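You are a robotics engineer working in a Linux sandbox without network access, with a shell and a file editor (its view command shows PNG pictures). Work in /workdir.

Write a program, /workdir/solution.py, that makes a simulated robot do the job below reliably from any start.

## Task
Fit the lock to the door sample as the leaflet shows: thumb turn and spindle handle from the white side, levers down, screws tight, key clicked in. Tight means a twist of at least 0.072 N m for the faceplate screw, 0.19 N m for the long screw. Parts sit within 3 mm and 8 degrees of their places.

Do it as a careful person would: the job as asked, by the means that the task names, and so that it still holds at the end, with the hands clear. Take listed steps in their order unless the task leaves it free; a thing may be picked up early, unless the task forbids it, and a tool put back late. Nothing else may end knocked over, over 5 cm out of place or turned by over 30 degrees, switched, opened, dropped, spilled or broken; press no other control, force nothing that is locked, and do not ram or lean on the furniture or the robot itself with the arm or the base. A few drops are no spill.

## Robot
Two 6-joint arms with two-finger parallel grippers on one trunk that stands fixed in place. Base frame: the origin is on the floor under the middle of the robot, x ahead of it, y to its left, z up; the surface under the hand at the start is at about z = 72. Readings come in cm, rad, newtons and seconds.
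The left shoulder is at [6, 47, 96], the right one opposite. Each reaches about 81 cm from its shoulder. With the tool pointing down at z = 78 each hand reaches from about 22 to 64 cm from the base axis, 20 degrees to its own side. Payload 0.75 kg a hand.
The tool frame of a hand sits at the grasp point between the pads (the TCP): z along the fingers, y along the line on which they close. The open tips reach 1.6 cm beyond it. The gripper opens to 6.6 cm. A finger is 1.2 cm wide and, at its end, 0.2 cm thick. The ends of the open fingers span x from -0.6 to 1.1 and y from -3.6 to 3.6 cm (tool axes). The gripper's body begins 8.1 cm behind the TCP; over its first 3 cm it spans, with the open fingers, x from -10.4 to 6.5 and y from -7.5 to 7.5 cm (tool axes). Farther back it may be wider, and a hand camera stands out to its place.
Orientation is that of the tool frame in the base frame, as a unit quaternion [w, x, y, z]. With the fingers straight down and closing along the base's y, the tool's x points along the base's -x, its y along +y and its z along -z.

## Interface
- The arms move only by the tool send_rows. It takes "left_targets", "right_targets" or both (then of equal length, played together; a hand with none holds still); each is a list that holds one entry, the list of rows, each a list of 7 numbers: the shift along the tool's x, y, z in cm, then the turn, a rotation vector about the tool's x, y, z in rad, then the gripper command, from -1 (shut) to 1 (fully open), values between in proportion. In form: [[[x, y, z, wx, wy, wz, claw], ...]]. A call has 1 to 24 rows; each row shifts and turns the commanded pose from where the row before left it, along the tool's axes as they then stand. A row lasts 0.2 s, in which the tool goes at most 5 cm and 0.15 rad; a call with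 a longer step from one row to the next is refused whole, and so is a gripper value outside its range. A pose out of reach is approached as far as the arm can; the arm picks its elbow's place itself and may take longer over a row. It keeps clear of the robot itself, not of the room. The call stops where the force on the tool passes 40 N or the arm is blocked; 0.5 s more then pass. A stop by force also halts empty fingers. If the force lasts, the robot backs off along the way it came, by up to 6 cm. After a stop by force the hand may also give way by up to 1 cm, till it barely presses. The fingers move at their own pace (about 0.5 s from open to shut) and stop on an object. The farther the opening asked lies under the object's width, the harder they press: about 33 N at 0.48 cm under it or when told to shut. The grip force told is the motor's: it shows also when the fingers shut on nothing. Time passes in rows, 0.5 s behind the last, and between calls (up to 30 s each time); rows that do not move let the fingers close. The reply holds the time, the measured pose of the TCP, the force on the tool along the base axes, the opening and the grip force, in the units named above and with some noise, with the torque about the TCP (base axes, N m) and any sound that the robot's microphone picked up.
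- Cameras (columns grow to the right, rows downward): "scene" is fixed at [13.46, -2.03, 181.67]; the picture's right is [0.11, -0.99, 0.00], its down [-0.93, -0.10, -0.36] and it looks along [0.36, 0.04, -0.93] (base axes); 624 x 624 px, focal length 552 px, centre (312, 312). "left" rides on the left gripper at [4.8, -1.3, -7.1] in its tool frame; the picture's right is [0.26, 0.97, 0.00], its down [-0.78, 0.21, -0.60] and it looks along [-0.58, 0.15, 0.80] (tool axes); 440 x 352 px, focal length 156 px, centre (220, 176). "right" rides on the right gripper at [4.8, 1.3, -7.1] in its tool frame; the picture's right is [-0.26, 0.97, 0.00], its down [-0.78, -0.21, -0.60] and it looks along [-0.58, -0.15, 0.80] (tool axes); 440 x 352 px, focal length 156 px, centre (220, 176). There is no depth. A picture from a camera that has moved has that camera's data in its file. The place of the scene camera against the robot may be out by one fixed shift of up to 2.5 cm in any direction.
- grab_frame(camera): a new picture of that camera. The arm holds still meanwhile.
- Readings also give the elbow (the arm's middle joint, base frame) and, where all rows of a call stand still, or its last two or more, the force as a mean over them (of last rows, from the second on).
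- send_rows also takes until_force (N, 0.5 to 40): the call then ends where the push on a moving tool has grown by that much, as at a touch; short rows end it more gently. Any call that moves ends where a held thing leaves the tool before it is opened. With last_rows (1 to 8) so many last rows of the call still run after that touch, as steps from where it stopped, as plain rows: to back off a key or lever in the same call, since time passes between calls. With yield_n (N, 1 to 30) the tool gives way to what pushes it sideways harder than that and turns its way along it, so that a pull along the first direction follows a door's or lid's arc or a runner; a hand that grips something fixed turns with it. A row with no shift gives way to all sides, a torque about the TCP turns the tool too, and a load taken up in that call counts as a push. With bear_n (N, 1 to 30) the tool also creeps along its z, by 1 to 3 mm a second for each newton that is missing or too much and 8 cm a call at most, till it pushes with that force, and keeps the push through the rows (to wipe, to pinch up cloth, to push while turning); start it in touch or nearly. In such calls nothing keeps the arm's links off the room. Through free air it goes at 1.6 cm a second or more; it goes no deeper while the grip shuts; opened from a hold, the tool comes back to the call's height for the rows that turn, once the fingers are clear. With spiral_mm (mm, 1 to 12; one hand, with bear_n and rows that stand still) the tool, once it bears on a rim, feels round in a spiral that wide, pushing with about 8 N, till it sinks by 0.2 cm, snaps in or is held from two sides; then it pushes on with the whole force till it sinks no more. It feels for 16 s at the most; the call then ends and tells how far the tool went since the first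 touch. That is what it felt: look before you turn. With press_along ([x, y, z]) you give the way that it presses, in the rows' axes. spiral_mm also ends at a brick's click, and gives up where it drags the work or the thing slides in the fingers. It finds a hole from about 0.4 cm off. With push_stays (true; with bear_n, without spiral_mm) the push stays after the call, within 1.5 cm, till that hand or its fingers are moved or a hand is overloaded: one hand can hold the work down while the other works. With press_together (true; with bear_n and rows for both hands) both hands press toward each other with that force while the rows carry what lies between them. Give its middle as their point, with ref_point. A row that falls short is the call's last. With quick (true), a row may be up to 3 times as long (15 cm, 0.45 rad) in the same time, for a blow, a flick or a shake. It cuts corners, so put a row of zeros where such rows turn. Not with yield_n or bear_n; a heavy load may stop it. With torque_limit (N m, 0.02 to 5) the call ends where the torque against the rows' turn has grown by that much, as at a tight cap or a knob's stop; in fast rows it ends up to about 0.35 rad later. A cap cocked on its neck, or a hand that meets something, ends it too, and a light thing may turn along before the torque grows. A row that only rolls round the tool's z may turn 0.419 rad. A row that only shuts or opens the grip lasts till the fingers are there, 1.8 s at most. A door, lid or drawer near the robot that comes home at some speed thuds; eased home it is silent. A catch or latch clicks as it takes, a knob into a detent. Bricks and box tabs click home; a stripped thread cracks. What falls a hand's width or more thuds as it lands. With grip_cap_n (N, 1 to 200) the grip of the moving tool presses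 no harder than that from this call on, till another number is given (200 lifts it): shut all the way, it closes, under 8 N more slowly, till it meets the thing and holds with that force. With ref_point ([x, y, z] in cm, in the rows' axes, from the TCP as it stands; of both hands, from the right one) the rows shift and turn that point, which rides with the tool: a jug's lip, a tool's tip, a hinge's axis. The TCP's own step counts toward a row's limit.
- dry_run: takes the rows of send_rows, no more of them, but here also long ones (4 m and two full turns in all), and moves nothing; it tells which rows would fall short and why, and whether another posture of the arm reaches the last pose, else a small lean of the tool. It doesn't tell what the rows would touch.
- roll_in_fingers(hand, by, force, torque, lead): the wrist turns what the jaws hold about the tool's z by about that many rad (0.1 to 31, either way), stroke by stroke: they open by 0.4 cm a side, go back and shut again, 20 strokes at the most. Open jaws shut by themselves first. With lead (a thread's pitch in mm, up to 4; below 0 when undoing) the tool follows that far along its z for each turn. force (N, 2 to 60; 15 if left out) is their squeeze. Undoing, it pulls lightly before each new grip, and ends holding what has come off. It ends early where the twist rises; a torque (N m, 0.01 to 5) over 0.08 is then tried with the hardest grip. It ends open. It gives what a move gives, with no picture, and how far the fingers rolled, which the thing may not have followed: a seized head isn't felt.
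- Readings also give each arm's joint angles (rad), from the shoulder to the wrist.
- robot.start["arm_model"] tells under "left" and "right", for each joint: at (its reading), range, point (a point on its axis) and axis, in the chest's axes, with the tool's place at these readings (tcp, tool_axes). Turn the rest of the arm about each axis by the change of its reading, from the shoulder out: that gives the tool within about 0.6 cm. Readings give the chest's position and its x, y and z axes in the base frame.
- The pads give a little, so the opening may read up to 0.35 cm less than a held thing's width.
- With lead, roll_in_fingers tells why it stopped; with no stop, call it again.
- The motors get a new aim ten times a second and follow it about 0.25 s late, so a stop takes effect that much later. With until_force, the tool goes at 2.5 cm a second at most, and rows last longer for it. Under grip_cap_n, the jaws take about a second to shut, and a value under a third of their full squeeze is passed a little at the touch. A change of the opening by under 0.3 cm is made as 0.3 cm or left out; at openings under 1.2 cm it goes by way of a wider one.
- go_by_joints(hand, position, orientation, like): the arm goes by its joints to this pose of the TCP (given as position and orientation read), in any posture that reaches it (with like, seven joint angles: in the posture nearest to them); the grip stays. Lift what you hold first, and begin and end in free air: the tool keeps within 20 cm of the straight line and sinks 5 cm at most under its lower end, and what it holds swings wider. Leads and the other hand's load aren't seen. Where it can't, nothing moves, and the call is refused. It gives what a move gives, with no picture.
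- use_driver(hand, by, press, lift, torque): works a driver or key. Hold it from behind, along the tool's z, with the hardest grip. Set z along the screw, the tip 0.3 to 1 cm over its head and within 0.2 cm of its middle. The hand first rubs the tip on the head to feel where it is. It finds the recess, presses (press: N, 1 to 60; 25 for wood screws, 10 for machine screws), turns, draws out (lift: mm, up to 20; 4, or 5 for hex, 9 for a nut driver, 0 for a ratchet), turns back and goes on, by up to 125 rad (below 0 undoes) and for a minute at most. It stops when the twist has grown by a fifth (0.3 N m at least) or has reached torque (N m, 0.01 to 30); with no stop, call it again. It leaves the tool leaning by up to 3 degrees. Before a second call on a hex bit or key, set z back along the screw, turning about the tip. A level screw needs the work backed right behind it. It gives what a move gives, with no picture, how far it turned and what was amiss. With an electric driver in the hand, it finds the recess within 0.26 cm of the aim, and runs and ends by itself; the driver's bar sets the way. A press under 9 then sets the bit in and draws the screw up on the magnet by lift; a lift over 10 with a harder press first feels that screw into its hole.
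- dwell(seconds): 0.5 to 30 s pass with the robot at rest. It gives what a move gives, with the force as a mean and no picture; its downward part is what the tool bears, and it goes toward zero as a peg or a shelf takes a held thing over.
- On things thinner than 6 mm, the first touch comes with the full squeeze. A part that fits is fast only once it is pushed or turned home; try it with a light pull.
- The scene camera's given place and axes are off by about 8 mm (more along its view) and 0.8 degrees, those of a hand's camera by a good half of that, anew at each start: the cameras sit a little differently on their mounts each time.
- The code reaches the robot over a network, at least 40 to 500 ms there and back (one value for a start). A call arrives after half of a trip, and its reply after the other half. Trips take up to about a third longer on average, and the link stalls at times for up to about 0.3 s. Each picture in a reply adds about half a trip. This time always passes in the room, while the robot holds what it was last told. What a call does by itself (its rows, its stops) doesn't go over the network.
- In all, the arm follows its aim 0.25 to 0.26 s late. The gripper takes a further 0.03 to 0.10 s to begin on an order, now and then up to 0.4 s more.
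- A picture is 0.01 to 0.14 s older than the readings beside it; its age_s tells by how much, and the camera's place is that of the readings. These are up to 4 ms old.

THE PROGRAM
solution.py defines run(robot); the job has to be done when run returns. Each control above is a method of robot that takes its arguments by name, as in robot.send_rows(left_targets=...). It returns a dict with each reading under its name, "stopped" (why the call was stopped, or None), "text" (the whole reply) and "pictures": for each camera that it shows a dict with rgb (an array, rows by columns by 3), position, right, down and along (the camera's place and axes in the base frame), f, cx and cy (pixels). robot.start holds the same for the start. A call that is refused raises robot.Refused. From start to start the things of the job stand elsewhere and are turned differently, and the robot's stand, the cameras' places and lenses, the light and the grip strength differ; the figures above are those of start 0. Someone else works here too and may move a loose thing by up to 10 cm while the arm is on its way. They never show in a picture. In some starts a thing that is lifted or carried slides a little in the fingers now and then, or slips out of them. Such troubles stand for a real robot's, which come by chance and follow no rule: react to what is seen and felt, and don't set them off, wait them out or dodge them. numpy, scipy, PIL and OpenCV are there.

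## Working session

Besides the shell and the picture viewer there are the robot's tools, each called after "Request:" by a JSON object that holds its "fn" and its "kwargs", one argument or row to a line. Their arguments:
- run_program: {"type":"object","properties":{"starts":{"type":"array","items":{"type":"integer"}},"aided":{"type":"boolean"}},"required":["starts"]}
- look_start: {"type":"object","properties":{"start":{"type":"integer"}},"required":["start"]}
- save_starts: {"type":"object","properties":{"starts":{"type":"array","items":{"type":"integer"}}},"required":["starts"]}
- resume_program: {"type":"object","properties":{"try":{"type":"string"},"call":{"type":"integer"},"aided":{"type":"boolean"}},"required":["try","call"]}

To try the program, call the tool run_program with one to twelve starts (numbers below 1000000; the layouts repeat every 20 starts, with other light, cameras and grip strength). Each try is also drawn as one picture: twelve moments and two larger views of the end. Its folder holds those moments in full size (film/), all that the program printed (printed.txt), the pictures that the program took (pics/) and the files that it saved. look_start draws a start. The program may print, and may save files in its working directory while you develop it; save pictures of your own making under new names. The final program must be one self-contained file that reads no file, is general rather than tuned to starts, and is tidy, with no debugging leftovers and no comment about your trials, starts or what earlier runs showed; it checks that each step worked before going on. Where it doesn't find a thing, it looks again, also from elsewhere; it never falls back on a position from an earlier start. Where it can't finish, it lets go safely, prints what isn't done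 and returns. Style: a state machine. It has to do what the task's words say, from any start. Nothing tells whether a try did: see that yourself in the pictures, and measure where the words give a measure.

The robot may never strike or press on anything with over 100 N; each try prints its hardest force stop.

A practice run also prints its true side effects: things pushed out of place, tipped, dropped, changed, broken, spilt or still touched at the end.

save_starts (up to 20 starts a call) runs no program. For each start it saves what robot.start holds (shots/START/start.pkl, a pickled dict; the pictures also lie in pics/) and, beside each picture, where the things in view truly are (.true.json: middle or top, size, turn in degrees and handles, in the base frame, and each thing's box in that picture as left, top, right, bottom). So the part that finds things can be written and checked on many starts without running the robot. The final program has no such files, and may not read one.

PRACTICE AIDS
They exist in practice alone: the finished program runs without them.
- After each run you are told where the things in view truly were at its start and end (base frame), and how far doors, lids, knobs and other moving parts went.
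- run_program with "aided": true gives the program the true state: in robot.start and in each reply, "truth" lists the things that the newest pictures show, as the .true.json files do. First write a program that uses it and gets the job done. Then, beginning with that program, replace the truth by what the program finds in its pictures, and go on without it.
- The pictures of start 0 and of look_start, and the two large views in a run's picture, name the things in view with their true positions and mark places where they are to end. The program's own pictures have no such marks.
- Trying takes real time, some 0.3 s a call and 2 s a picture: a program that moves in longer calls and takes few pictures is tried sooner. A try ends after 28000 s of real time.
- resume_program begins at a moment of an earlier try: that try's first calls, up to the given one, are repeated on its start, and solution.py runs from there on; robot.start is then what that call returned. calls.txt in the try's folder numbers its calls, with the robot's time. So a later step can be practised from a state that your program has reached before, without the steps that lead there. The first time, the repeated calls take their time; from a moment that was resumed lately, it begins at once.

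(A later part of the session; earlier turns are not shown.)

```bash
cd /workdir && ls && wc -l solution.py src/* && cat mk.py && cat e12.py
```

```text
bot.py
cylP.pkl
dev.py
e0.py
e1.py
e10.py
e11.py
e12.py
e2.py
e3.py
e4.py
e5.py
e6.py
e7.py
e8.py
e9.py
ed.py
fits
fl.py
fs.py
hooks.py
kin.py
lay.py
ld.py
lg.sh
main.py
mdl.py
mk.py
mont.py
o1.txt
o2.txt
old
p.py
pics
ps.py
runs
sheet.py
shots
shrink.py
solution.py
src
start0
t_520.py
t_a.py
t_b.py
t_c.py
t_co.py
t_d.py
t_d1.py
t_d2.py
t_d3.py
t_d4.py
t_e.py
t_f.py
t_h.py
t_k.py
t_k2.py
t_k3.py
t_k4.py
t_k5.py
t_l.py
t_ld.py
t_li.py
t_m.py
t_mem.py
t_mt.py
t_p.py
t_q.py
t_r.py
t_s.py
t_s2.py
t_s5.py
t_sn.py
t_sv.py
t_sv2.py
t_sv3.py
t_u.py
t_v.py
t_w.py
t_x.py
t_z.py
tr.sh
v
v_end.py
x.py
x0.py
x1.py
x1.sh
x2.py
zs.py
   3178 solution.py
    111 src/10_geometry.py
    169 src/20_shape.py
    241 src/30_models.py
    260 src/40_vision.py
    186 src/45_search.py
    146 src/50_scene.py
     88 src/55_kinematics.py
    438 src/58_arm.py
    216 src/60_grasps.py
    287 src/70_bench.py
    183 src/75_hands.py
    183 src/78_fitting.py
    307 src/80_steps.py
     83 src/90_machine.py
   6076 total
import sys,glob,base64,pickle,re
# mk.py [exp.py] [runs/NNN/ck_name.pkl ...]  -> solution.py ; no args -> final build
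src=''.join(open(f).read() for f in sorted(glob.glob('/workdir/src/*.py')))
if len(sys.argv)>1:
    res={}
    for p in sys.argv[2:]:
        if '/' not in p: r,s,n=p.split(':'); p='runs/%03d_start%s/ck_%s.pkl'%(int(r),s,n)
        run,name=re.match(r'(.*)/ck_(.*)\.pkl',p).groups()
        l=[l for l in open(run+'/full.txt') if l.startswith('== '+name+' ')][-1]; print(run,l.strip())
        res[float(re.search(r't=([\d.]+)',l).group(1))]=base64.b64encode(open(p,'rb').read()).decode()
    src+=open('/workdir/hooks.py').read()+'\n\n'+open('/workdir/e0.py').read()+open(sys.argv[1]).read()+'\nRESUME='+repr(res)+'\n'
compile(src,'solution.py','exec'); open('/workdir/solution.py','w').write(src)
ATTEMPTS = 5
PLANS = [('near screw', 'cylinder', 'HIGH key'), ('long screw', 'spindle handle', 'key'), ('driver', 'HIGH socket handle'), ('lock', 'cylinder', 'HIGH spindle handle'),
         ('far screw', 'socket handle', 'key'), ('lock', 'HIGH socket handle'), ('driver', 'HIGH spindle handle')]
def develop(job):
    DEV['stop'] = {'SET_LONG': 'DRIVE_LONG', 'SET_FAR': 'DRIVE_FAR', 'SET_NEAR': 'SET_FAR'}.get(getattr(job, 'at', 0))
    r = np.random.default_rng(int(abs(job.left.lens['rgb']).sum()) % 100000)
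    number = re.findall(r'start(\d+)', os.getcwd())
    todo = list(job.__dict__.setdefault('todo', PLANS[(int(number[-1]) if number else r.integers(99)) % len(PLANS)])); job.todo = todo; brief('drops', todo)
    pick = Job.pick
    def g(self, part, arm, merits, lift):
        pick(self, part, arm, merits, lift)
        if part.name not in todo or not lift: return
        todo.remove(part.name); hand = part.bearer; b = part.shape.balls(part.pose); down = (72 - (b[:, 2] - b[:, 3]).min()) * Z
        for d in np.linspace(4, 14, 300):
            s = d * turn(Z * r.uniform(0, 6.3)) @ X
            if gaps(b[:, :3] + s + down, b[:, 3], self.scene.solids([part])) < 2.5 or b[:, 0].mean() + s[0] < 45 or abs(b[:, 1].mean() + s[1]) > abs(b[:, 1].mean()) + 2: continue
            q = hand.nearest(nudged(hand.tool.pose, np.r_[s, 0, 0, 0]), hand.joints)
            if leeway(q) > .05 and hand.clearance(q) > 1 and hand.span(b[:, :3].mean(0) + s) < hand.span(b[:, :3].mean(0)) + 1:
                if 'screw' in part.name or r.random() < .6: hand.travel(q, pace=3)
                break
        hand.grip(hand.opening + 2.5); hand.grip(0); brief('c%d dropped' % DEV['calls'], part.name, part.pose[:3, 3].round(1))
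        raise Trouble('the held thing left the tool')
    Job.pick = g
    take = Job.take
    def drop(part):
        hand = part.bearer; todo.remove('HIGH ' + part.name); hand.grip(hand.opening + 3.5); hand.grip(0)
        brief('c%d dropped' % DEV['calls'], part.name, place(part.pose, part.centre).round(1), 'edge', job.scene.edge, 'door', job.door.pose[:2, 3].round(1))
        raise Trouble('the held thing left the tool')
    def t(self, arm, part, *a):
        if 'HIGH ' + part.name in todo and part.bearer is not None: drop(part)
        return take(self, arm, part, *a)
    Job.take = t
    note = Job.note
    def n(self, thing, where, *a):
        if thing.fallen: brief(' found', place(where, thing.centre).round(1))
        return note(self, thing, where, *a)
    Job.note = n
    look_for = Job.look_for
    def l(self, thing):
        look_for(self, thing)
        if thing.fallen:
            with open('sv_%d.pkl' % DEV['calls'], 'wb') as f: Pk(f).dump(dict(job=self, name=thing.name))
    Job.look_for = l
```

Request:
{"fn": "resume_program", "kwargs": {
  "try": "151_start610",
  "call": 399
}}

```text
start 610: the program ran to its end; ended at 1466 s after 213 calls; force stops 0; side effects: none; picture: runs/152_start610/film.png
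truly, at the start (base frame, cm): mortise lock middle [62.8, 24.8, 77.5], turned -68.0 degrees; lock cylinder middle [61.4, 44.5, 74.5], turned -145.0 degrees; spindle handle middle [48.2, 42.7, 72.9], turned 23.0 degrees; socket handle middle [39.9, -11.5, 72.9], turned 16.0 degrees; door key middle [53.3, -18.4, 74.4], turned -99.0 degrees; faceplate screw middle [41.5, -28.9, 76.8], turned -51.0 degrees; faceplate screw middle [44.0, -32.1, 76.8], turned -51.0 degrees; long screw middle [46.5, -35.2, 75.4], turned -51.0 degrees; electric cross screwdriver middle [56.2, -29.6, 87.9], turned -74.0 degrees; way bar (green end pushed in: it drives in; red: o middle [55.8, -29.8, 82.8], slid to 0.5 (shut -0.5, open 0.5); screw stand middle [44.0, -32.1, 74.2], turned -51.0 degrees; key rest middle [53.2, -18.6, 73.0], turned -99.0 degrees; door sample middle [57.0, 5.0, 81.2], turned -90.0 degrees; tool block middle [56.3, -29.6, 75.5], turned -74.0 degrees; lock holder middle [62.8, 24.8, 74.0], turned -68.0 degrees
truly, at the end (base frame, cm): mortise lock middle [55.0, 5.2, 87.7], turned -90.0 degrees; lock cylinder middle [51.0, 6.5, 85.4], turned -91.0 degrees; spindle handle middle [48.2, 42.7, 72.9], turned 23.0 degrees; socket handle middle [39.9, -11.5, 72.9], turned 16.0 degrees; door key middle [53.3, -18.4, 74.4], turned -99.0 degrees; faceplate screw middle [44.8, 5.1, 89.7], turned -111.0 degrees; electric cross screwdriver middle [56.0, -29.6, 87.9], turned -83.0 degrees; way bar (green end pushed in: it drives in; red: o middle [55.7, -29.6, 82.8], slid to 0.5 (shut -0.5, open 0.5); screw stand middle [44.0, -32.0, 74.2], turned -52.0 degrees; tool block middle [56.3, -29.6, 75.5], turned -74.0 degrees; cylinder rest middle [62.0, 43.6, 73.0], turned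 -78.0 degrees
truly, parts that move: way bar (green end pushed in: it drives in; red: o slides from -5 (shut) to 5 (open) mm: 5 at the start, 5 to 5 on the way, 5 at the end; electric cross screwdriver shaft turns from 0 (shut) to 360 (open) degrees: -4653.8 at the start, -4653.8 to -4653.8 on the way, -4653.8 at the end
drops ['long screw', 'spindle handle', 'key']
c417 dropped long screw [ 46.1 -35.7  83.8]
c417 Could not set the long screw: the held thing left the tool
 found [ 29.5 -36.8  78.5]
c449 Could not set the long screw: the long screw is not where it was
 found [35.1 -3.  72.5]
c484 Could not set the long screw: the long screw is not where it was
 found [ 31.1 -42.7  77.9]
c520 Could not set the long screw: the long screw is not where it was
 found [34.4  1.2 72.6]
c569 Could not set the long screw: the hands find no way to take the long screw
c612 Not done: set the long screw; tighten the long screw; put the driver back for good; make room for the spindle handle; put the spin
```

Request:
{"fn": "resume_program", "kwargs": {
  "try": "151_start613",
  "call": 190
}}

```text
start 613: the program ran to its end; ended at 512 s after 78 calls; force stops 0; side effects: none; picture: runs/153_start613/film.png
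truly, at the start (base frame, cm): mortise lock middle [55.0, 16.9, 77.5], turned -77.0 degrees; lock cylinder middle [58.9, 38.3, 74.5], turned 167.0 degrees; spindle handle middle [39.2, 31.4, 72.9], turned -8.0 degrees; socket handle middle [52.8, -22.2, 72.9], turned -16.0 degrees; door key middle [70.2, -19.8, 74.4], turned -86.0 degrees; faceplate screw middle [48.0, -34.1, 76.8], turned -104.0 degrees; faceplate screw middle [47.0, -38.0, 76.8], turned -104.0 degrees; long screw middle [46.1, -41.9, 75.4], turned -104.0 degrees; door sample middle [57.0, -5.0, 81.2], turned -90.0 degrees; screw stand middle [47.0, -38.0, 74.2], turned -104.0 degrees; electric cross screwdriver middle [64.8, -35.8, 87.9], turned -71.0 degrees; way bar (green end pushed in: it drives in; red: o middle [64.4, -36.0, 82.8], slid to 0.5 (shut -0.5, open 0.5); lock holder middle [55.0, 16.9, 74.0], turned -77.0 degrees; electric cross screwdriver shaft middle [64.9, -35.8, 77.5], turned to -0.0 degrees (shut 0.0, open 360.0); tool block middle [64.9, -35.8, 75.5], turned -71.0 degrees; key rest middle [70.2, -20.0, 73.0], turned -86.0 degrees
truly, at the end (base frame, cm): mortise lock middle [43.0, -5.0, 87.7], turned -90.0 degrees; lock cylinder middle [58.9, 38.3, 74.5], turned 167.0 degrees; spindle handle middle [39.2, 31.4, 72.9], turned -8.0 degrees; socket handle middle [52.8, -22.2, 72.9], turned -16.0 degrees; door key middle [70.2, -19.8, 74.4], turned -86.0 degrees; faceplate screw middle [32.9, -5.0, 90.2], turned -50.0 degrees; faceplate screw middle [53.1, -5.0, 90.2], turned -109.0 degrees; long screw middle [46.0, -41.9, 75.4], turned -104.0 degrees; door sample middle [43.0, -5.0, 81.2], turned -90.0 degrees; lock holder middle [55.0, 16.9, 74.0], turned -76.0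 degrees; electric cross screwdriver middle [64.8, -35.8, 87.9], turned -71.0 degrees; key rest middle [70.2, -20.0, 73.0], turned -86.0 degrees; way bar (green end pushed in: it drives in; red: o middle [64.4, -36.0, 82.8], slid to 0.5 (shut -0.5, open 0.5); electric cross screwdriver shaft middle [64.9, -35.8, 77.5], turned to -0.0 degrees (shut 0.0, open 360.0); tool block middle [64.9, -35.8, 75.5], turned -71.0 degrees; screw stand middle [47.0, -38.0, 74.2], turned -104.0 degrees
truly, parts that move: way bar (green end pushed in: it drives in; red: o slides from -5 (shut) to 5 (open) mm: 5 at the start, 5 to 5 on the way, 5 at the end; electric cross screwdriver shaft turns from 0 (shut) to 360 (open) degrees: -0 at the start, -0 to -0 on the way, -0 at the end
drops ['far screw', 'socket handle', 'key']
c205 dropped far screw [ 47.2 -38.1  79.9]
c205 Could not set the far faceplate screw: the held thing left the tool
 found [ 47.  -38.2  78.4]
```

```bash
cd /workdir && tail -40 runs/152_start610/full.txt | cut -c1-200; ls runs/152_start610 runs/152_start610/pics | head -80
```

```text
  fit16 c465 r long screw 0.04/119 [0.21 0.05 0.03 | -0.5 1.2 0.0] chi 0.6 UNSEEN
  fit17 c469 r door sample 0.00/0 [0.00 0.00 0.00 | 0.0 0.0 0.0] chi 0.0 UNSEEN
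  fit18 c471 r door sample 0.00/0 [0.00 0.00 0.00 | 0.0 0.0 0.0] chi 0.0 UNSEEN
  fit21 c478 r door sample 0.00/0 [0.00 0.00 0.00 | 0.0 0.0 0.0] chi 0.0 UNSEEN
 found [35.1 -3.  72.5]
 noted long screw [35.1 -3.  72.5] -80
  fit22 c484 l long screw 0.08/78 [0.24 0.03 0.01 | -0.2 -0.0 1.2] chi 0.5 UNSEEN
 TROUBLE c484 the long screw is not where it was < examine fetch set_screw
Could not set the long screw: the long screw is not where it was
  fit25 c499 l long screw 0.09/56 [0.37 0.04 0.01 | -0.7 -0.0 3.4] chi 1.0 UNSEEN
  fit26 c502 l long screw 0.19/73 [0.31 0.09 0.01 | -0.3 -0.0 1.0] chi 0.6 UNSEEN
  fit27 c506 r door sample 0.00/0 [0.00 0.00 0.00 | 0.0 0.0 0.0] chi 0.0 UNSEEN
  fit28 c508 r door sample 0.00/0 [0.00 0.00 0.00 | 0.0 0.0 0.0] chi 0.0 UNSEEN
  fit29 c510 r door sample 0.00/0 [0.00 0.00 0.00 | 0.0 0.0 0.0] chi 0.0 UNSEEN
  fit31 c515 r door sample 0.00/0 [0.00 0.00 0.00 | 0.0 0.0 0.0] chi 0.0 UNSEEN
 found [ 31.1 -42.7  77.9]
 noted long screw [ 31.1 -42.7  77.9] 8
  fit32 c520 r long screw 0.22/170 [-2.22 -1.34 -0.19 | -2.0 2.2 1.0] chi 5.1 UNSEEN
 TROUBLE c520 the long screw is not where it was < examine fetch set_screw
Could not set the long screw: the long screw is not where it was
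  fit35 c534 r long screw 0.02/103 [-0.38 -0.04 -0.03 | 0.3 -1.0 -0.1] chi 0.8 UNSEEN
  fit36 c537 r long screw 0.01/115 [0.04 0.09 0.00 | 0.9 0.3 -0.6] chi 0.3 UNSEEN
  fit37 c541 r door sample 0.00/0 [0.00 0.00 0.00 | 0.0 0.0 0.0] chi 0.0 UNSEEN
  fit38 c543 r door sample 0.00/0 [0.00 0.00 0.00 | 0.0 0.0 0.0] chi 0.0 UNSEEN
  fit41 c550 r door sample 0.00/0 [0.00 0.00 0.00 | 0.0 0.0 0.0] chi 0.0 UNSEEN
  fit42 c556 r door sample 0.00/0 [0.00 0.00 0.00 | 0.0 0.0 0.0] chi 0.0 UNSEEN
  fit43 c558 r door sample 0.00/0 [0.00 0.00 0.00 | 0.0 0.0 0.0] chi 0.0 UNSEEN
  fit46 c564 r door sample 0.00/0 [0.00 0.00 0.00 | 0.0 0.0 0.0] chi 0.0 UNSEEN
 found [34.4  1.2 72.6]
 noted long screw [34.4  1.2 72.6] 85
 TROUBLE c569 the hands find no way to take the long screw < first_grasp pick fetch set_screw
Could not set the long screw: the hands find no way to take the long screw
 took l door sample w3.88 -0/40u q[ 1.   0.6  1.5 -1.   0.9 -1.4]
 hauling [5.2,0.3,0.1]~4/F26 [5.0,0.3,0.0]~5/F20 [4.2,0.2,0.0]~5/F20 [3.4,0.1,0.0]~6/F25 [2.5,-0.0,0.0]~6/F20 [1.8,-0.0,-0.0]~6/F22 [0.9,-0.1,0.0]~6/F25 [0.0,-0.1,0.0]~6/F26
 haul left 0.04
 noted door sample [55.   4.9 72. ] 0
 shifted [ 5.57 -0.01] -> [54.84  4.83]
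Not done: set the long screw; tighten the long screw; put the driver back for good; make room for the spindle handle; put the spindle handle in from the white side; make room for the socket handle; sn
== END  call 612  t=1465.9  cpu 73
cpu 73 rss 276
runs/152_start610:
calls.txt
ck_END.pkl
film
film.png
fits
fits.pkl
full.txt
log.pkl
pics
printed.txt
solution.py
sv_446.pkl
sv_480.pkl
sv_517.pkl
sv_552.pkl
sv_566.pkl

runs/152_start610/pics:
447_left.json
447_left.png
450_right.json
450_right.png
457_right.json
457_right.png
459_right.json
459_right.png
463_right.json
463_right.png
476_left.json
476_left.png
479_right.json
479_right.png
484_right.json
484_right.png
486_right.json
486_right.png
488_right.json
488_right.png
490_right.json
490_right.png
494_right.json
494_right.png
498_right.json
498_right.png
499_right.json
499_right.png
505_left.json
505_left.png
509_right.json
509_right.png
512_right.json
512_right.png
513_right.json
513_right.png
515_right.json
515_right.png
516_right.json
516_right.png
520_right.json
520_right.png
522_right.json
522_right.png
524_right.json
524_right.png
526_right.json
526_right.png
529_right.json
529_right.png
535_left.json
535_left.png
536_left.json
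536_left.png
543_left.json
543_left.png
546_right.json
546_right.png
550_left.json
550_left.png
552_left.json
```

View /workdir/runs/152_start610/film.png

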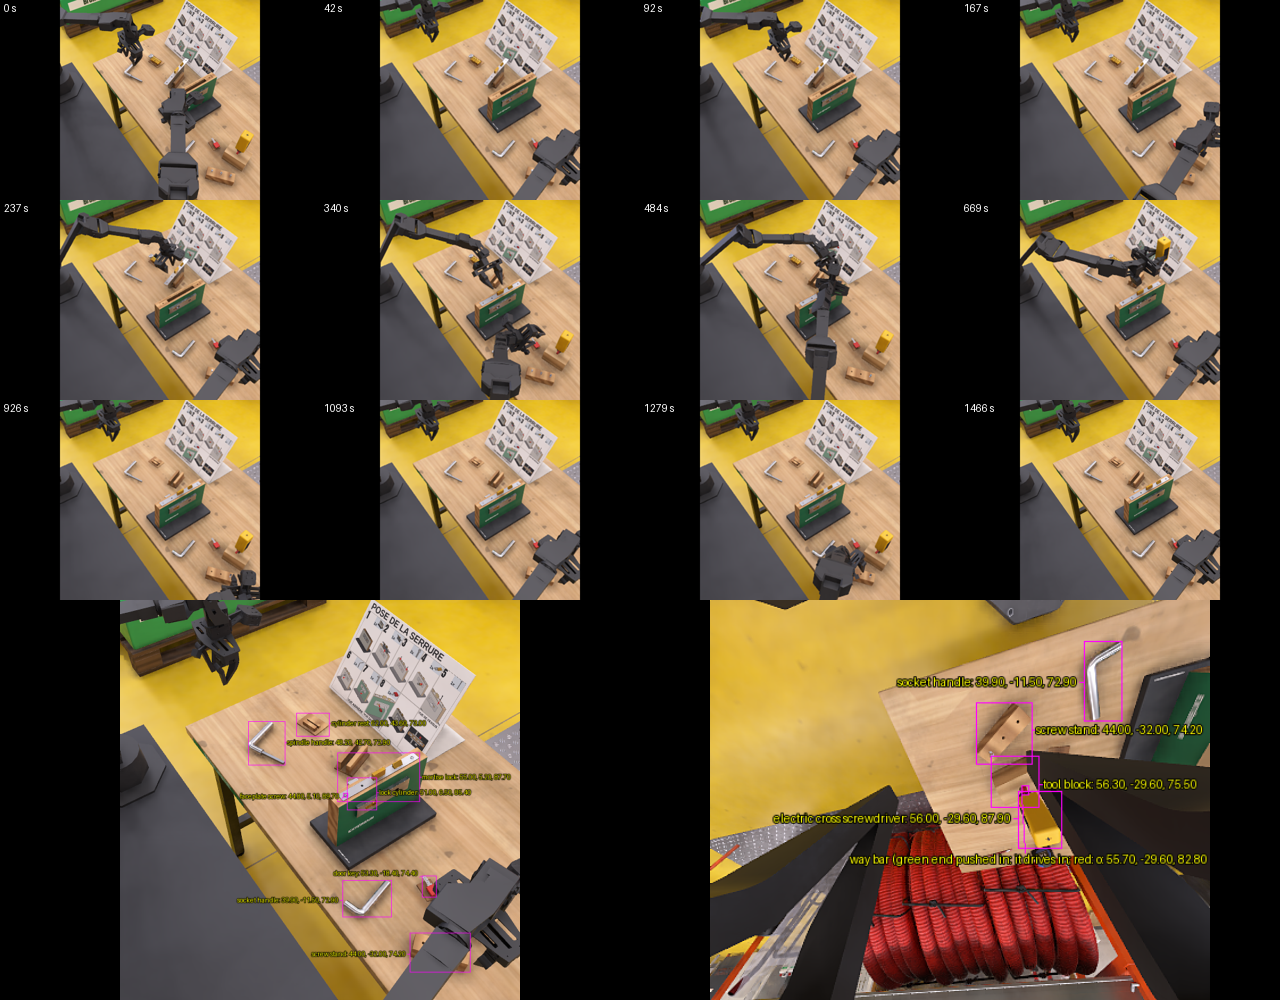

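```bash
cd /workdir && cat src/45_search.py src/50_scene.py
```

```text
# ----------------------------------------------------------------------------
# Search: where on the bench a shape stands, by its colours and then by its edges.
# ----------------------------------------------------------------------------

WOOD_TONE = np.array([0.17, 0.23])      # the usual logarithms of red to green and of green to blue


def lattice(low, high, step):
    xs, ys = (np.arange(a, b + step / 2, step) for a, b in zip(low, high))
    return np.stack([*np.meshgrid(xs, ys, indexing="ij"), np.zeros((len(xs), len(ys)))], 2)


def ramp(value, none, full):
    return np.clip((value - none) / (full - none), 0, 1)


def tones(picture):
    """How much redder and yellower than the bench's wood each pixel is. Where a channel is
    overexposed, it is taken to be as bright as it would be on wood or on grey."""
    rgb = cv2.GaussianBlur(np.float32(picture.rgb), (0, 0), 0.7)
    ratios, blown = -np.diff(np.log(rgb + 10)), ramp(rgb, 243, 253)
    pixels, _ = picture.project(lattice((34, 20), (66, 46), 1) * [1, np.sign(picture.eye[1]), 1] + BENCH * Z)
    u, v = pixels[picture.shows(pixels)].astype(int).T
    wood = ratios[v, u] + blown[v, u, :2] * np.maximum(WOOD_TONE - ratios[v, u], 0)
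    redness, yellowness = np.moveaxis(ratios - np.median(np.vstack([WOOD_TONE, wood]), 0), 2, 0)
    yellowness += blown[..., 1] * (1 - 0.35 * blown[..., 2]) * np.maximum(-yellowness, 0)
    redness += blown[..., 0] * np.maximum(0.7 * np.minimum(yellowness, 0) - redness, 0)
    return redness, yellowness


def colours(picture):
    """How much each pixel looks like each of the COLOURS."""
    redness, yellowness = tones(picture)
    red, green = ramp(redness - 0.4 * yellowness, 0.27, 0.47), ramp(redness, -0.29, -0.52)
    yellow = ramp(yellowness - 1.2 * redness, 0.13, 0.3) * (1 - green)
    grey = ramp(np.maximum(redness / 0.15, yellowness / 0.21), -0.2, -0.5) * (1 - green)
    return np.dstack([np.maximum(1 - grey - yellow - red - green, 0), grey, yellow, red, green]).astype(np.float32)


class Search:
    """Pictures of the whole bench, less what the known solids take up or hide."""
    GRAIN, MARGIN = 0.5, 60
    RANGE = 15      # a shape can be told from so many times its size away
    PLACES = lattice((22, -62), (96, 62), GRAIN)
    VIEWS = 1                                   # how many pictures must show a place
    TRIES = 6                                   # how many leads are checked by their edges
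    RISE, TILT = 0.05, 1                        # how far a shape may be off its stance
    FREEDOM = np.array([1, 1, 0, 0, 0, 1])      # the ways in which its edges may move it

    def __init__(self, pictures, solids, edge=0.0):
        self.pictures, self.solids, self.edge, self.charts = pictures, solids, edge, {}
        self.colours = [colours(picture) for picture in pictures]

    def bench_edge(self):
        """The x at which the wood begins."""
        widths = self.GRAIN * (self.chart(0)[0][self.MARGIN:] > 0.7).sum(1)
        return self.PLACES[np.argmax(widths > 10), 0, 0]

    def covered(self, eye, points):
        return hidden(eye, points, self.solids, inset=-0.5)

    def area(self, shape, height):
        """The places at a height over the bench that enough pictures show from near enough to tell a shape."""
        points = self.PLACES + (BENCH + height) * Z
        views = sum(picture.shows(picture.project(points)[0])
                    & (np.linalg.norm(points - picture.eye, axis=2) < self.RANGE * shape.size)
                    for picture in self.pictures)
        return (views >= self.VIEWS) & (points[..., 0] > self.edge)

    def chart(self, height):
        """The colours of all places at a height over the bench, by the pictures that show them."""
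        if height not in self.charts:
            points, total, weights = self.PLACES + (BENCH + height) * Z, 0.02, 0.1
            for picture, shares in zip(self.pictures, self.colours):
                pixels, _ = picture.project(points)
                shown = picture.shows(pixels)
                shown[shown] = ~self.covered(picture.eye, points[shown])
                seen = np.zeros((*shown.shape, len(COLOURS)), np.float32)
                seen[shown] = shares[tuple(np.round(pixels[shown][:, ::-1]).astype(int).T)]
                seen[..., 1:] = 0.4 * seen[..., 1:] + 0.6 * cv2.dilate(seen[..., 1:], None)
                weight = (shown * 900 / ((points - picture.eye) ** 2).sum(2))[..., None]
                total, weights = total + weight * seen, weights + weight
            chart = cv2.GaussianBlur((total / weights).astype(np.float32), (0, 0), 0.7)
            layers = np.moveaxis(chart, 2, 0)
            self.charts[height] = [np.pad(layer, self.MARGIN, constant_values=0.2) for layer in layers]
        return self.charts[height]

    def match(self, spots, angle):
        """For each place, how well the spots of every colour fit there when turned by an angle."""
        rows, columns = self.PLACES.shape[:2]
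        corners = np.round(spots[:, :2] @ turn(angle * Z)[:2, :2].T / self.GRAIN).astype(int) + self.MARGIN
        layers = np.array([self.chart(round(2 * height) / 2)[int(colour)][i:i + rows, j:j + columns]
                           for (i, j), (height, colour) in zip(corners, spots[:, 2:])])
        return np.prod([layers[spots[:, 3] == colour].mean(0) + 0.05 for colour in set(spots[:, 3])], 0)

    def leads(self, shape, stance, swing):
        """Merits and poses at which the shape's colours show, with wood around them. A stance is a pose
        over the origin, from which the shape may be turned by the swing either way."""
        spots = np.column_stack([place(stance, shape.spots[:, :3]), shape.spots[:, 3]])
        around = lattice((-25, -25), (25, 25), self.GRAIN).reshape(-1, 3) + spots[:, 2].min() * Z
        around = around[np.abs(gaps(around[:, None], 0, shape.solids_at(stance)) - 1.5) < 0.25]
        around = np.pad(RANDOM.permutation(around)[:40], ((0, 0), (0, 1)))
        middle, angles = spots.mean(0) * [1, 1, 0, 0], np.arange(-swing, swing + 1, 6) * DEG
        merits = np.array([self.match(spots - middle, angle) * self.match(around - middle, angle) for angle in angles])
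        merits *= self.area(shape, spots[:, 2].mean())
        for _ in range(6):
            k, i, j = np.unravel_index(merits.argmax(), merits.shape)
            spot = pose(self.PLACES[i, j] + BENCH * Z, turn(angles[k] * Z))
            yield merits[k, i, j], spot @ shifted(stance, -middle[:3])
            merits[np.cos(angles - angles[k]) > 0.9, max(i - 6, 0):i + 7, max(j - 6, 0):j + 7] = 0

    def confirm(self, shape, where, covariance, apart):
        """The shape's fit to the two pictures that show most of it; they may disagree by `apart`."""
        pictures = sorted(self.pictures, key=lambda view: -Sighting(view, shape, where, self.solids).weights.sum())
        for picture in pictures[2:]:
            picture.forget()
        covariance = np.tile(covariance, (2, 2)) + np.kron(np.eye(2), apart)
        return Fitting(pictures[:2], [self.solids] * 2, shape, where, covariance).best()

    def find(self, guises, apart):
        """The pose at which both colours and edges of one of the guises fit best, if they do."""
        leads = [(merit, where, shape) for shape, stances, swing in guises if len(self.pictures) > 1
                 for stance in stances for merit, where in self.leads(shape, stance, swing)]
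        leads.sort(key=lambda lead: -lead[0])
        best, found = 0, None
        for merit, where, shape in leads[:self.TRIES * len(guises)]:
            if merit < max(0.5 * leads[0][0], 0.1, best / 0.8):
                break
            shift = 0.3 + 0.03 * shape.size
            fit = self.confirm(shape, where, doubt([shift, shift, self.RISE], [self.TILT, self.TILT, 6]), apart)
            if fit.support + 0.2 * merit > max(0.6, shape.LEAST + 0.1) and merit * fit.support ** 2 > best:
                step = fit.steps(where).reshape(2, 6).mean(0)
                best, found = merit * fit.support ** 2, nudged(where, step * self.FREEDOM)
        return found


class Salvage(Search):
    """The search for what has fallen. It may lie on the door sample's dark base or on one of the loose
    wooden blocks, lean on them, or stick out over the bench's edge."""
    VIEWS, TRIES, RISE, TILT, FREEDOM = 2, 12, 0.15, 3, np.ones(6)
    HEIGHTS, FARTHEST = (0, BASE_TOP / 2, BASE_TOP, STAND_TOP), 80

    def __init__(self, pictures, firm, edge, blocks, door):
        super().__init__(pictures, firm + blocks, edge)
        base = door @ pose(BASE_TOP / 2 * Z)
        self.firm, self.blocks = firm, blocks
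        self.coloured = [solid for solid in firm if not np.allclose(solid[0], base)]
        for picture, shares in zip(pictures, self.colours):
            wood, grey, yellow, red, _ = np.moveaxis(shares, 2, 0)
            light, rays = picture.channels[..., 0], picture.rays()
            grey *= ramp(light / np.percentile(light, 90), 0.4, 0.55)
            yellow *= rays @ np.cross(picture.eye - (self.edge, 0, BENCH), Y) < 0
            wood[:] = np.maximum(1 - grey - yellow - red, 0)
            picture.forget()

    def covered(self, eye, points):
        """Before a coloured thing a picture tells nothing."""
        ground = eye + (points - eye) * (eye[2] - BENCH) / (eye[2] - points[:, 2:])
        return hidden(eye, ground, self.coloured, inset=-0.5) | hidden(eye, points, self.blocks, inset=0.2)

    def settled(self, shape, where):
        """The lowest pose near to one at which the shape is clear of the bench and the solids."""
        balls, best = shape.balls(where, 0.08 * shape.size), np.r_[2 * Z, 0, 0, 0]
        middle, radii = balls[:, :3].mean(0), balls[:, 3] - 0.05
        for scale in (1, 0.5, 0.25, 0.12):
            steps = best + scale * RANDOM.uniform(-1, 1, (500, 6)) * (0.3, 0.3, 3, 0.25, 0.25, 0)
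            steps[0] = best
            centres = np.inner(balls[:, :3] - middle, Rotation.from_rotvec(steps[:, 3:]).as_matrix()).swapaxes(0, 1)
            centres += middle + steps[:, None, :3]
            rooms = gaps(centres, radii, self.solids), 3 * (centres[..., 2] - radii - BENCH).min(1)
            best = steps[np.argmin(steps[:, 2] - 3 * np.minimum(rooms, 0).sum(0))]
        return pose(middle + best[:3], turn(best[3:])) @ shifted(where, -middle)

    def leads(self, shape, stance, swing):
        """Poses that lie flat on the bench, which is likeliest, or that rest on something."""
        for height in self.HEIGHTS:
            for merit, where in super().leads(shape, shifted(stance, height * Z), swing):
                if where[0, 3] > self.FARTHEST:
                    continue
                for odds, option in [(1, self.settled(shape, where))] + [(1.2, where)] * int(height == 0):
                    centres = shape.balls(option)[:, :3]
                    rise = (centres[:, 2] - shape.balls(where)[:, 2]).mean()
                    if abs(rise) < 0.8 and gaps(centres, 0, self.firm) > -0.3:
                        yield odds * merit, option


# ----------------------------------------------------------------------------
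# The scene: a tree of frames whose errors one Kalman filter keeps track of.
# ----------------------------------------------------------------------------

def both(rotation):
    return np.kron(np.eye(2), rotation)


class Frame:
    """A pose relative to a parent frame; its error is a step in the parent's axes."""

    def __init__(self, scene, parent, local, covariance):
        self.scene, self.parent, self.local = scene, parent, local
        self.slot = scene.enrol(self, covariance)

    @property
    def pose(self):
        return self.local if self.parent is None else self.parent.pose @ self.local

    def inherited(self, parent):
        """The parent's axes, and how the errors of the scene move this frame by way of that parent."""
        if parent is None:
            return np.eye(3), np.zeros((6, len(self.scene.covariance)))
        above = parent.pose
        return above[:3, :3], carry(self.pose[:3, 3] - above[:3, 3]) @ parent.effect()

    def own_effect(self):
        return np.eye(6)

    def effect(self, against=None):
        """How the errors of the scene move this frame, in base axes; or move it against another."""
        rotation, result = self.inherited(self.parent)
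        result[:, self.slot] += both(rotation) @ self.own_effect()
        return result if against is None else result - self.inherited(against)[1]

    def correct(self, step):
        self.local = nudged(self.local, step)

    def loosen(self, covariance):
        """Adds doubt, given in the frame's own axes."""
        turned = both(self.local[:3, :3])
        self.scene.covariance[self.slot, self.slot] += turned @ covariance @ turned.T

    def reset(self, parent, local, covariance):
        """Forgets all that was known of the frame."""
        self.parent, self.local = parent, local
        self.scene.covariance[self.slot] = self.scene.covariance[:, self.slot] = 0
        self.loosen(covariance)

    def hand_to(self, parent):
        """From now on the frame moves with another parent."""
        rotation, inherited = self.inherited(parent)
        change = np.eye(len(self.scene.covariance))
        change[self.slot] = both(rotation.T) @ (self.effect() - inherited)
        self.scene.covariance = change @ self.scene.covariance @ change.T
        self.local, self.parent = self.pose if parent is None else inverse(parent.pose) @ self.pose, parent


class Thing(Frame):
    """A frame with a shape. Its play is how it may shift unnoticed, as a covariance in its own axes."""

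    def __init__(self, scene, name, shape):
        super().__init__(scene, None, np.eye(4), doubt(0, 0))
        self.name, self.shape, self.known, self.play = name, shape, False, None
        self.fall = None        # the pose from which it has fallen, until it is picked up again

    @property
    def fallen(self):
        return self.fall is not None

    @property
    def borne(self):
        return [frame for frame in self.scene.frames if frame.parent is self]

    def outline(self, count=24):
        points = self.shape.balls(self.pose)[:, :3]
        return points[::max(1, len(points) // count)]

    def solids(self):
        return self.shape.solids_at(self.pose) if self.known else []


class Scene:
    def __init__(self):
        self.frames, self.arms, self.covariance = [], [], np.zeros((0, 0))
        self.clicks = 0             # how many clicks and snaps have been heard
        self.snapped = False        # whether a snap has been heard, and no pop since
        self.edge = 0.0             # the x at which the bench begins, once that is seen
        self.floor = BENCH + 23     # the arms stay above it; it is lowered once all things are found

    def enrol(self, frame, covariance):
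        slot = slice(len(self.covariance), len(self.covariance) + 6)
        self.covariance = np.pad(self.covariance, (0, 6))
        self.covariance[slot, slot] = covariance
        self.frames.append(frame)
        return slot

    def solids(self, without=()):
        return [solid for frame in self.frames if isinstance(frame, Thing) and frame not in without
                for solid in frame.solids()]

    def update(self, effect, prior, step, posterior):
        """Takes in that the errors' effect, which had the prior, is now this step with the posterior."""
        gain = self.covariance @ effect.T @ np.linalg.inv(prior)
        self.covariance -= gain @ (prior - posterior) @ gain.T
        self.covariance = (self.covariance + self.covariance.T) / 2
        for frame in self.frames:
            frame.correct(gain[frame.slot] @ step)

    def tie(self, frame, against, where, covariance):
        """Takes in that a frame lies at a pose, as seen from another, within a covariance in base axes."""
        effect = frame.effect(against)
        spread = effect @ self.covariance @ effect.T
        self.update(effect, spread + covariance, difference(where, frame.pose), np.zeros((6, 6)))

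    def fit(self, views, thing, extra=np.zeros((6, 6))):
        """Fits a thing to the arms' pictures near to where it is believed to be; returns also the prior."""
        effect = np.vstack([thing.effect(arm.camera) for arm in views])
        spread = (effect @ self.covariance @ effect.T + np.kron(np.eye(len(views)), doubt(0.015, 0.08))
                  + np.tile(extra, (len(views), len(views))))
        for arm, picture in views.items():
            picture.camera = arm.camera.pose
        solids = [self.solids(without=[thing]) + arm.other.solids() for arm in views]
        return Fitting(list(views.values()), solids, thing.shape, thing.pose, spread).best(), effect, spread

    def sight(self, views, thing):
        """Learns from a picture of one arm or both where a thing is, also if it has shifted;
        tells whether they showed it."""
        fit, effect, spread = self.fit(views, thing)
        if thing.play is not None and fit.support < 0.78:
            turned = both(thing.pose[:3, :3])
            shift, _, wider = self.fit(views, thing, turned @ thing.play @ turned.T)
            step = shift.steps(thing.pose)
            rarity = min(0.07 + 0.02 * step @ np.linalg.solve(wider, step),
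                         0.2 if fit.support > thing.shape.LEAST else 0.1)
            if shift.support > max(fit.support + rarity, thing.shape.LEAST):
                thing.loosen(thing.play)
                fit, spread = shift, wider
        step = fit.steps(thing.pose)
        unmoved = thing.parent is None and step @ np.linalg.solve(spread, step) < 6
        seen = fit.support >= thing.shape.LEAST - 0.08 * unmoved and fit.extent >= 5
        if seen:
            self.update(effect, spread, step, fit.covariance)
        return seen
```

```bash
cd /workdir && cat src/70_bench.py
```

```text
# ----------------------------------------------------------------------------
# The things on the bench, and how they are found.
# ----------------------------------------------------------------------------

HAND_DOWN = np.array([0.3, 0.3, 1.3, 0, 1.5, 0.3])
LOOKOUTS = np.array([(33, 20, 0.05, 0.4), (36, 39, 0.05, 0.1), (54, 36, 0.2, 0.1),      # x, y, lean, turn inward
                     (52, 21, 0.22, 0.1), (43, 27, 0.15, 0.1)])


def lying(where, shift, angle):
    """Doubt about a thing that stands on the bench, in its own axes."""
    return doubt([shift, shift, 0.03], [0.1, 0.1, angle], where[:3, :3].T)


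def spun(where, count=18):
    return [where @ pose(rotation=turn(Z * 2 * np.pi * i / count)) for i in range(count)]


def tipped(height, axis, *angles):
    return [pose(height * Z, turn(axis * angle * DEG)) for angle in angles]


def upright(where):
    """The pose on the bench under a pose, with its heading."""
    return pose(flat(where[:3, 3]) + BENCH * Z, turn(Z * heading(where)))


class Bench:
    def __init__(self, robot):
        self.robot, self.scene, self.pictures = robot, Scene(), []
        scene = self.scene
        self.left, self.right = Arm(robot, scene, "left"), Arm(robot, scene, "right")

        grasps = [pinches((x, 0, DOOR_TOP - 1.6), Y, 3.94, {0: 0}) for x in (-10, -6, -3, 0, 3)]
        self.door = Part(scene, "door sample", door_shape(), grasps, [])

        grasps = [pinches((-0.385, 0, 1.15), X, 3.53, askew(16, 8, 0.2), 0.9, step=5, final=True)]
        self.lock = Part(scene, "lock", lock_shape(), grasps, tipped(1.1, X, -86.4, 86.4), 4.0, (0, 0, -3))

        grasps = [leading((0, 4.8, 0), -Y, 3.1), pinches((0, 4.8, 0), X, 3.1, askew(36, 12, 0.15, 1)),
                  *(pinches((-0.84, y, 0), X, 3.2, askew(42, 14, 0.1, 0.5), 0.8, step=15) for y in (-1.9, 1.7))]
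        self.cylinder = Part(scene, "cylinder", cylinder_shape(), grasps, tipped(1.0, Y, -14, 194), 1.0)

        head, middle = (0, -1.8, 0), (0, -0.15, 0)
        grasps = [leading(head, Y, 2.55), pinches(head, Z, 0.74, askew(24, 24, 0.05, 4), step=15),
                  pinches(head, X, 2.55, {-24: 14, 24: 14, **askew(12, 12, 0.15, 0.5)}),
                  pinches(head, X, 2.55, {-24: 16, 24: 16, **askew(12, 12, 0.15, 3)}, 1.35),
                  pinches(middle, Y, 5.4, {0: 2}, 0.6, step=5), pinches(middle, Y, 5.4, {-9: 3.5, 9: 3.5}, 0.2),
                  pinches(middle, Y, 5.4, {0: 7}, 1.3),
                  *(pinches((0, y, 0), Z, 0.22, {0: 0.5}, 1.1, step=15) for y in (0.9, 1.6))]
        self.key = Part(scene, "key", key_shape(), grasps, tipped(0.38, Y, 0) + tipped(1.25, Y, 90))

        tilts = {0: 0.5, -10: 0, -16: 0.5, -22: 1}
        grasps = np.concatenate([pinches((0, 0, z), Z, 4.3, tilts, 0.9, True, 9) for z in (13.8, 15.5, 17.5)])
        poses = grasps["pose"]
        grasps["cost"] += 0.2 * poses[:, 2, 3] + 5 * np.abs(poses[:, :2, 1]).min(1)
        grasps["final"] = poses[:, 2, 0] > 0
        self.driver = Part(scene, "driver", driver_shape(), [grasps], spun(*tipped(2.1, Y, 90), 4), 3.0, (0, 0, 15))

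        tilts = {0: 2, -15: 1, -30: 0, -38: 0.4, -46: 0.8}
        grasps = np.concatenate([pinches((0, 0, -0.1), Z, 0.8, costs, depth, True, 15, final=True)
                                 for costs, depth in ((tilts, 1.25), ({-20: 4, -30: 4}, 1.45))])
        grasps["cost"] += 1.5 * (grasps["pose"][:, 2, 0] > 0)
        self.screws = []
        for name, length, (_, _, height) in SCREWS:
            shank = pinches((0, 0, 0.7 - length), Z, 0.35, {35: 2, 45: 2.5}, 1.2, True, 30)
            shank = shank[shank["pose"][:, 2, 0] > 0]       # with the camera on the head's side
            stances = tipped(0.41, Y, 87) + tipped(length, Y, 0) + tipped(0, Y, 180) + tipped(STAND_TOP + height, Y, 0)
            self.screws.append(Part(scene, name, screw_shape(length), [grasps, shank], stances))

        grasps = [leading((0, NECK - BEND, -BEND), -Y, 1.65, 1.6),
                  *(pinches((0, NECK, z), Z, 1.7, askew(30, 15, 0.04, cost + depth), depth, True, 15)
                    for z, cost in ((-2.6, 0), (-5.5, 0.3), (-8.5, 1)) for depth in (0.4, 0.95))]
        stances = tipped(TUBE, Y, -90, 90)
        self.spindle = Part(scene, "spindle handle", handle_shape(True), grasps, stances, 1.5, (0, 2.8, -3.5))
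        self.socket = Part(scene, "socket handle", handle_shape(False), grasps, stances, 1.3, (0, 4, -4))

        self.stand = Thing(scene, "screw stand", stand_shape())
        for screw, (_, _, position) in zip(self.screws, SCREWS):
            screw.reset(self.stand, pose(position), doubt(0.02, [0.5, 0.5, 0]))
        self.leaflet = Thing(scene, "leaflet", leaflet_shape())
        self.block = Thing(scene, "tool block", tool_block_shape())
        holder = Thing(scene, "lock holder", block_shape((-5, -3, 0), (5, 3, 4)))
        cradle = Thing(scene, "cylinder rest", rest_shape([(-3.5, -3.7), (2.5, 4.3)], [(-2.5, -2.2), (-0.8, 2.2)]))
        key_rest = Thing(scene, "key rest", rest_shape([(-2, -2.7), (2, 2.3)], [(-0.8, -2.6), (0.8, -0.5)]))
        self.rests = {self.lock: (holder, 8.3), self.cylinder: (cradle, 2.5),      # with the part's height on it
                      self.key: (key_rest, 2.4), self.driver: (self.block, 0.6)}
        self.fingers = Thing(scene, "fingers", Shape())
        for arm in scene.arms:
            self.check_camera(arm, robot.start["pictures"][arm.name])

    @property
    def free_arms(self):
        return [arm for arm in self.scene.arms if arm.load is None]

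    def check_camera(self, arm, data):
        """The fingers show how the camera sits on the hand."""
        self.fingers.shape = finger_shape(arm.opening)
        self.fingers.reset(arm.tool, np.eye(4), doubt(0.005, 0.02))
        self.scene.sight({arm: Picture(data, arm.camera.pose)}, self.fingers)

    def see(self, arms, *things):
        """Takes a picture with each of the arms; returns those of the things that they show."""
        views = {arm: arm.look() for arm in arms}
        return [thing for thing in things if self.scene.sight(views, thing)]

    @staticmethod
    def watch(arm, points, direction, distance, coming=()):
        arm.travel(arm.vantage(np.asarray(points), direction, distance, coming))

    @staticmethod
    def park(arm):
        arm.travel(arm.nearest(pose((34, -40 * arm.sense, 108), axes(-Z, -X)), HAND_DOWN))

    def record(self, arm):
        picture = arm.look()
        if self.door.known and self.scene.sight({arm: picture}, self.door):
            picture.camera = arm.camera.pose
        picture.forget()
        self.pictures.append(picture)

    def survey(self):
        """The free arms take pictures of the whole bench, each time from slightly other places."""
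        self.pictures = []
        for arm in self.free_arms:
            arm.grip(6.6)
            for x, y, lean, inward in LOOKOUTS + RANDOM.uniform(-1, 1, LOOKOUTS.shape) * (2, 2, 0.02, 0.1):
                rotation = turn(Z * inward * arm.sense) @ axes((lean, 0, -1), -X)
                with suppress(Trouble):
                    arm.travel(arm.nearest(pose((x, -y * arm.sense, 103), rotation), HAND_DOWN))
                    self.record(arm)
            self.park(arm)

    def comb(self, point, distance):
        """The nearer free arm adds pictures of the bench all round a point."""
        arm = min(self.free_arms, key=lambda arm: arm.span(point))
        patch = distance / 3 * lattice((-1, -1), (1, 1), 1).reshape(-1, 3) + flat(point) + BENCH * Z
        arm.grip(6.6)
        for angle in np.arange(0, 360, 72) + RANDOM.uniform(0, 72):
            aside = turn(Z * angle * DEG) @ X
            with suppress(Trouble):
                self.watch(arm, patch + 3 * aside, -0.4 * aside - Z, distance)
                self.record(arm)
        self.park(arm)

    def look_for(self, thing):
        """A screw shows only from near by, and is looked for around where it was last.
        What else has fallen is also looked for at the door's foot."""
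        if thing in self.screws:
            self.pictures = []
            self.comb((thing.fall if thing.fallen else thing.pose)[:3, 3], 15)
        else:
            self.survey()
            for y in (-12, 12) if thing.fallen else ():
                self.comb(place(self.door.pose, (-6, y, 0)), 22)

    def leave_rest(self, thing):
        if thing in self.rests and self.rests[thing][0].parent is thing:
            self.rests[thing][0].hand_to(None)

    def note(self, thing, where, shift, angle):
        """Takes a thing to stand at a pose, as measured against the door; and with it what it rests on or bears.
        What has fallen may lean on something."""
        anchor = None if thing is self.door else self.door
        self.leave_rest(thing)
        thing.reset(anchor, where if anchor is None else inverse(anchor.pose) @ where, lying(where, shift, angle))
        thing.hand_to(None)
        thing.known, thing.play = True, lying(where, 0.4, 1.5) if anchor is None else lying(where, 1, 5)
        if thing in self.rests and where[2, 2] > 0.99 and abs(where[2, 3] - BENCH - self.rests[thing][1]) < 0.2:
            rest, height = self.rests[thing]
            rest.reset(thing, pose(-height * Z), lying(np.eye(4), 0.1, 1))
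            rest.known = True
        elif thing in (*self.rests, *self.screws) or thing in (self.spindle, self.socket) and thing.taken is not None:
            thing.loosen(doubt(0.15, 8) if thing is self.key else doubt(0.1, 4))
        if thing is self.driver:
            thing.loosen(doubt(0, [0.8, 0.8, 0], lever=-4 * Z))
        for screw in self.screws:
            screw.known |= screw.parent is thing

    def guises(self, thing):
        """The ways in which a thing may be met with: shape, stances, and by how many degrees it may be turned."""
        level, swing = pose(rotation=turn(Z * heading(thing.pose))), 30 if thing.known else 60
        if thing is self.stand:
            shape = stand_shape([screw for screw in self.screws if screw.parent is thing])
            return [(shape, [shifted(level, STAND_TOP * Z)], swing)]
        if thing is self.door:
            return [(door_shape(self.lock.parent is thing, self.right.load is not None), [level], 30)]
        if thing is self.leaflet:
            return [(thing.shape, [level], 30)]
        if thing is self.spindle and thing.fallen:      # only its ends tell the lever from the spindle
            return [(handle_shape(True, ends=8), thing.stances, 180)]
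        if thing in self.screws:
            return [(thing.shape, thing.stances[:1], 180), (thing.shape, thing.stances[1:], 0)]
        guises = [(thing.shape, thing.stances, 180)]
        if thing in self.rests:
            rest, height = self.rests[thing]
            shape = thing.shape.joined(rest.shape, pose(-height * Z)) if thing is self.driver else thing.shape
            guises.append((shape, [pose(height * Z)], 180))
        return guises

    def search_for(self, thing):
        scene = self.scene
        if not thing.fallen:
            return Search(self.pictures, scene.solids(thing.borne), scene.edge)
        blocks = [self.stand, *(rest for rest, _ in self.rests.values())]
        loose = [solid for block in blocks for solid in block.solids()]
        return Salvage(self.pictures, scene.solids(blocks), scene.edge, loose, self.door.pose)

    def locate(self, thing, anew=True):
        """Finds a thing anywhere on the bench in new pictures; or first, on its rest, in the last ones."""
        guises, thing.known = self.guises(thing), False
        apart = doubt(1.5, 3) if self.scene.floor > BENCH and thing is self.door else doubt(0.25, 0.7)
        for again in (anew, True):
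            if again:
                self.look_for(thing)
            where = self.search_for(thing).find(guises if again else guises[-1:], apart)
            if where is not None:
                return self.note(thing, where, 1.5 if thing is self.door else 0.5, 3)
        raise Trouble(f"the {thing.name} is nowhere to be seen")

    def inspect(self, thing, arms):
        """The nearer of the arms has a close look at a thing; tells whether it is there."""
        things = [thing.parent, thing] if thing.parent in (self.stand, self.door) else [thing]
        points = (self.stand if thing.parent is self.stand else thing).outline()
        arm = min(arms, key=lambda arm: arm.span(points.mean(0)))
        toward = unit(flat(points.mean(0) - arm.shoulder[:3, 3]))
        self.watch(arm, points, toward - (0.5 if points[:, 2].max() > BENCH + 12 else 1.3) * Z,
                   7 + 0.5 * np.ptp(points, axis=0).max())
        if thing in self.screws and thing.parent is None:
            self.tell_ends(thing, {arm: arm.look()})
        return thing in self.see([arm], *things)

    def tell_ends(self, screw, views):
        """A loose screw is easily taken end for end; it is turned round if a close view clearly shows it so."""
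        first, support = screw.local, self.scene.fit(views, screw)[0].support
        screw.local = first @ pose(-screw.shape.length * Z, turn(np.pi * X))
        if self.scene.fit(views, screw)[0].support < support + 0.15:
            screw.local = first

    def examine(self, thing, arms):
        """Makes sure where a thing is."""
        if not (thing.known and any(self.inspect(thing, arms) for _ in range(2))):
            if thing.parent is not self.door:
                self.locate(self.stand if thing.parent is self.stand else thing)
            if not self.inspect(thing, arms):
                if thing.parent is self.door:
                    thing.fall = thing.pose
                thing.hand_to(None)
                raise Trouble(f"the {thing.name} is not where it was")

    def confirm(self, part, arms):
        """Makes sure that a part is on the door, from where the arms are or else by a close look of the first."""
        if part not in self.see(arms, self.door, part):
            self.examine(part, arms[:1])

    def gauge_door(self, low=False):
        """The free arms look at the door from their side, which also shows them their own errors."""
        for arm in self.free_arms:
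            points = place(self.door.pose, [(x, y, z) for x in (-12, 0, 12) for y in (-2, 2) for z in (12, DOOR_TOP)])
            direction = (0.1, 0.9 * arm.sense, -0.3) if low else (0.3, 0.6 * arm.sense, -0.7)
            self.watch(arm, points, direction, 20 if low else 24)
            seen = self.see([arm], self.door)
            self.park(arm)
            if not seen:
                return False
        return True

    def find_door(self):
        if not (self.door.known and self.gauge_door()):
            self.locate(self.door)
            if not self.gauge_door():
                raise Trouble("the door sample is not where it seemed")

    def find_things(self):
        """Tall things come first, as they hide others."""
        for frame in self.scene.frames:
            if isinstance(frame, Thing):
                frame.known = frame is self.door
        self.survey()
        self.scene.edge = Search(self.pictures, []).bench_edge()
        for thing in (self.leaflet, self.driver, self.lock, self.cylinder, self.key,
                      self.spindle, self.socket, self.stand):
            self.locate(thing, anew=False)
        self.scene.floor, self.pictures = BENCH, []
        self.gauge_door(low=True)
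```

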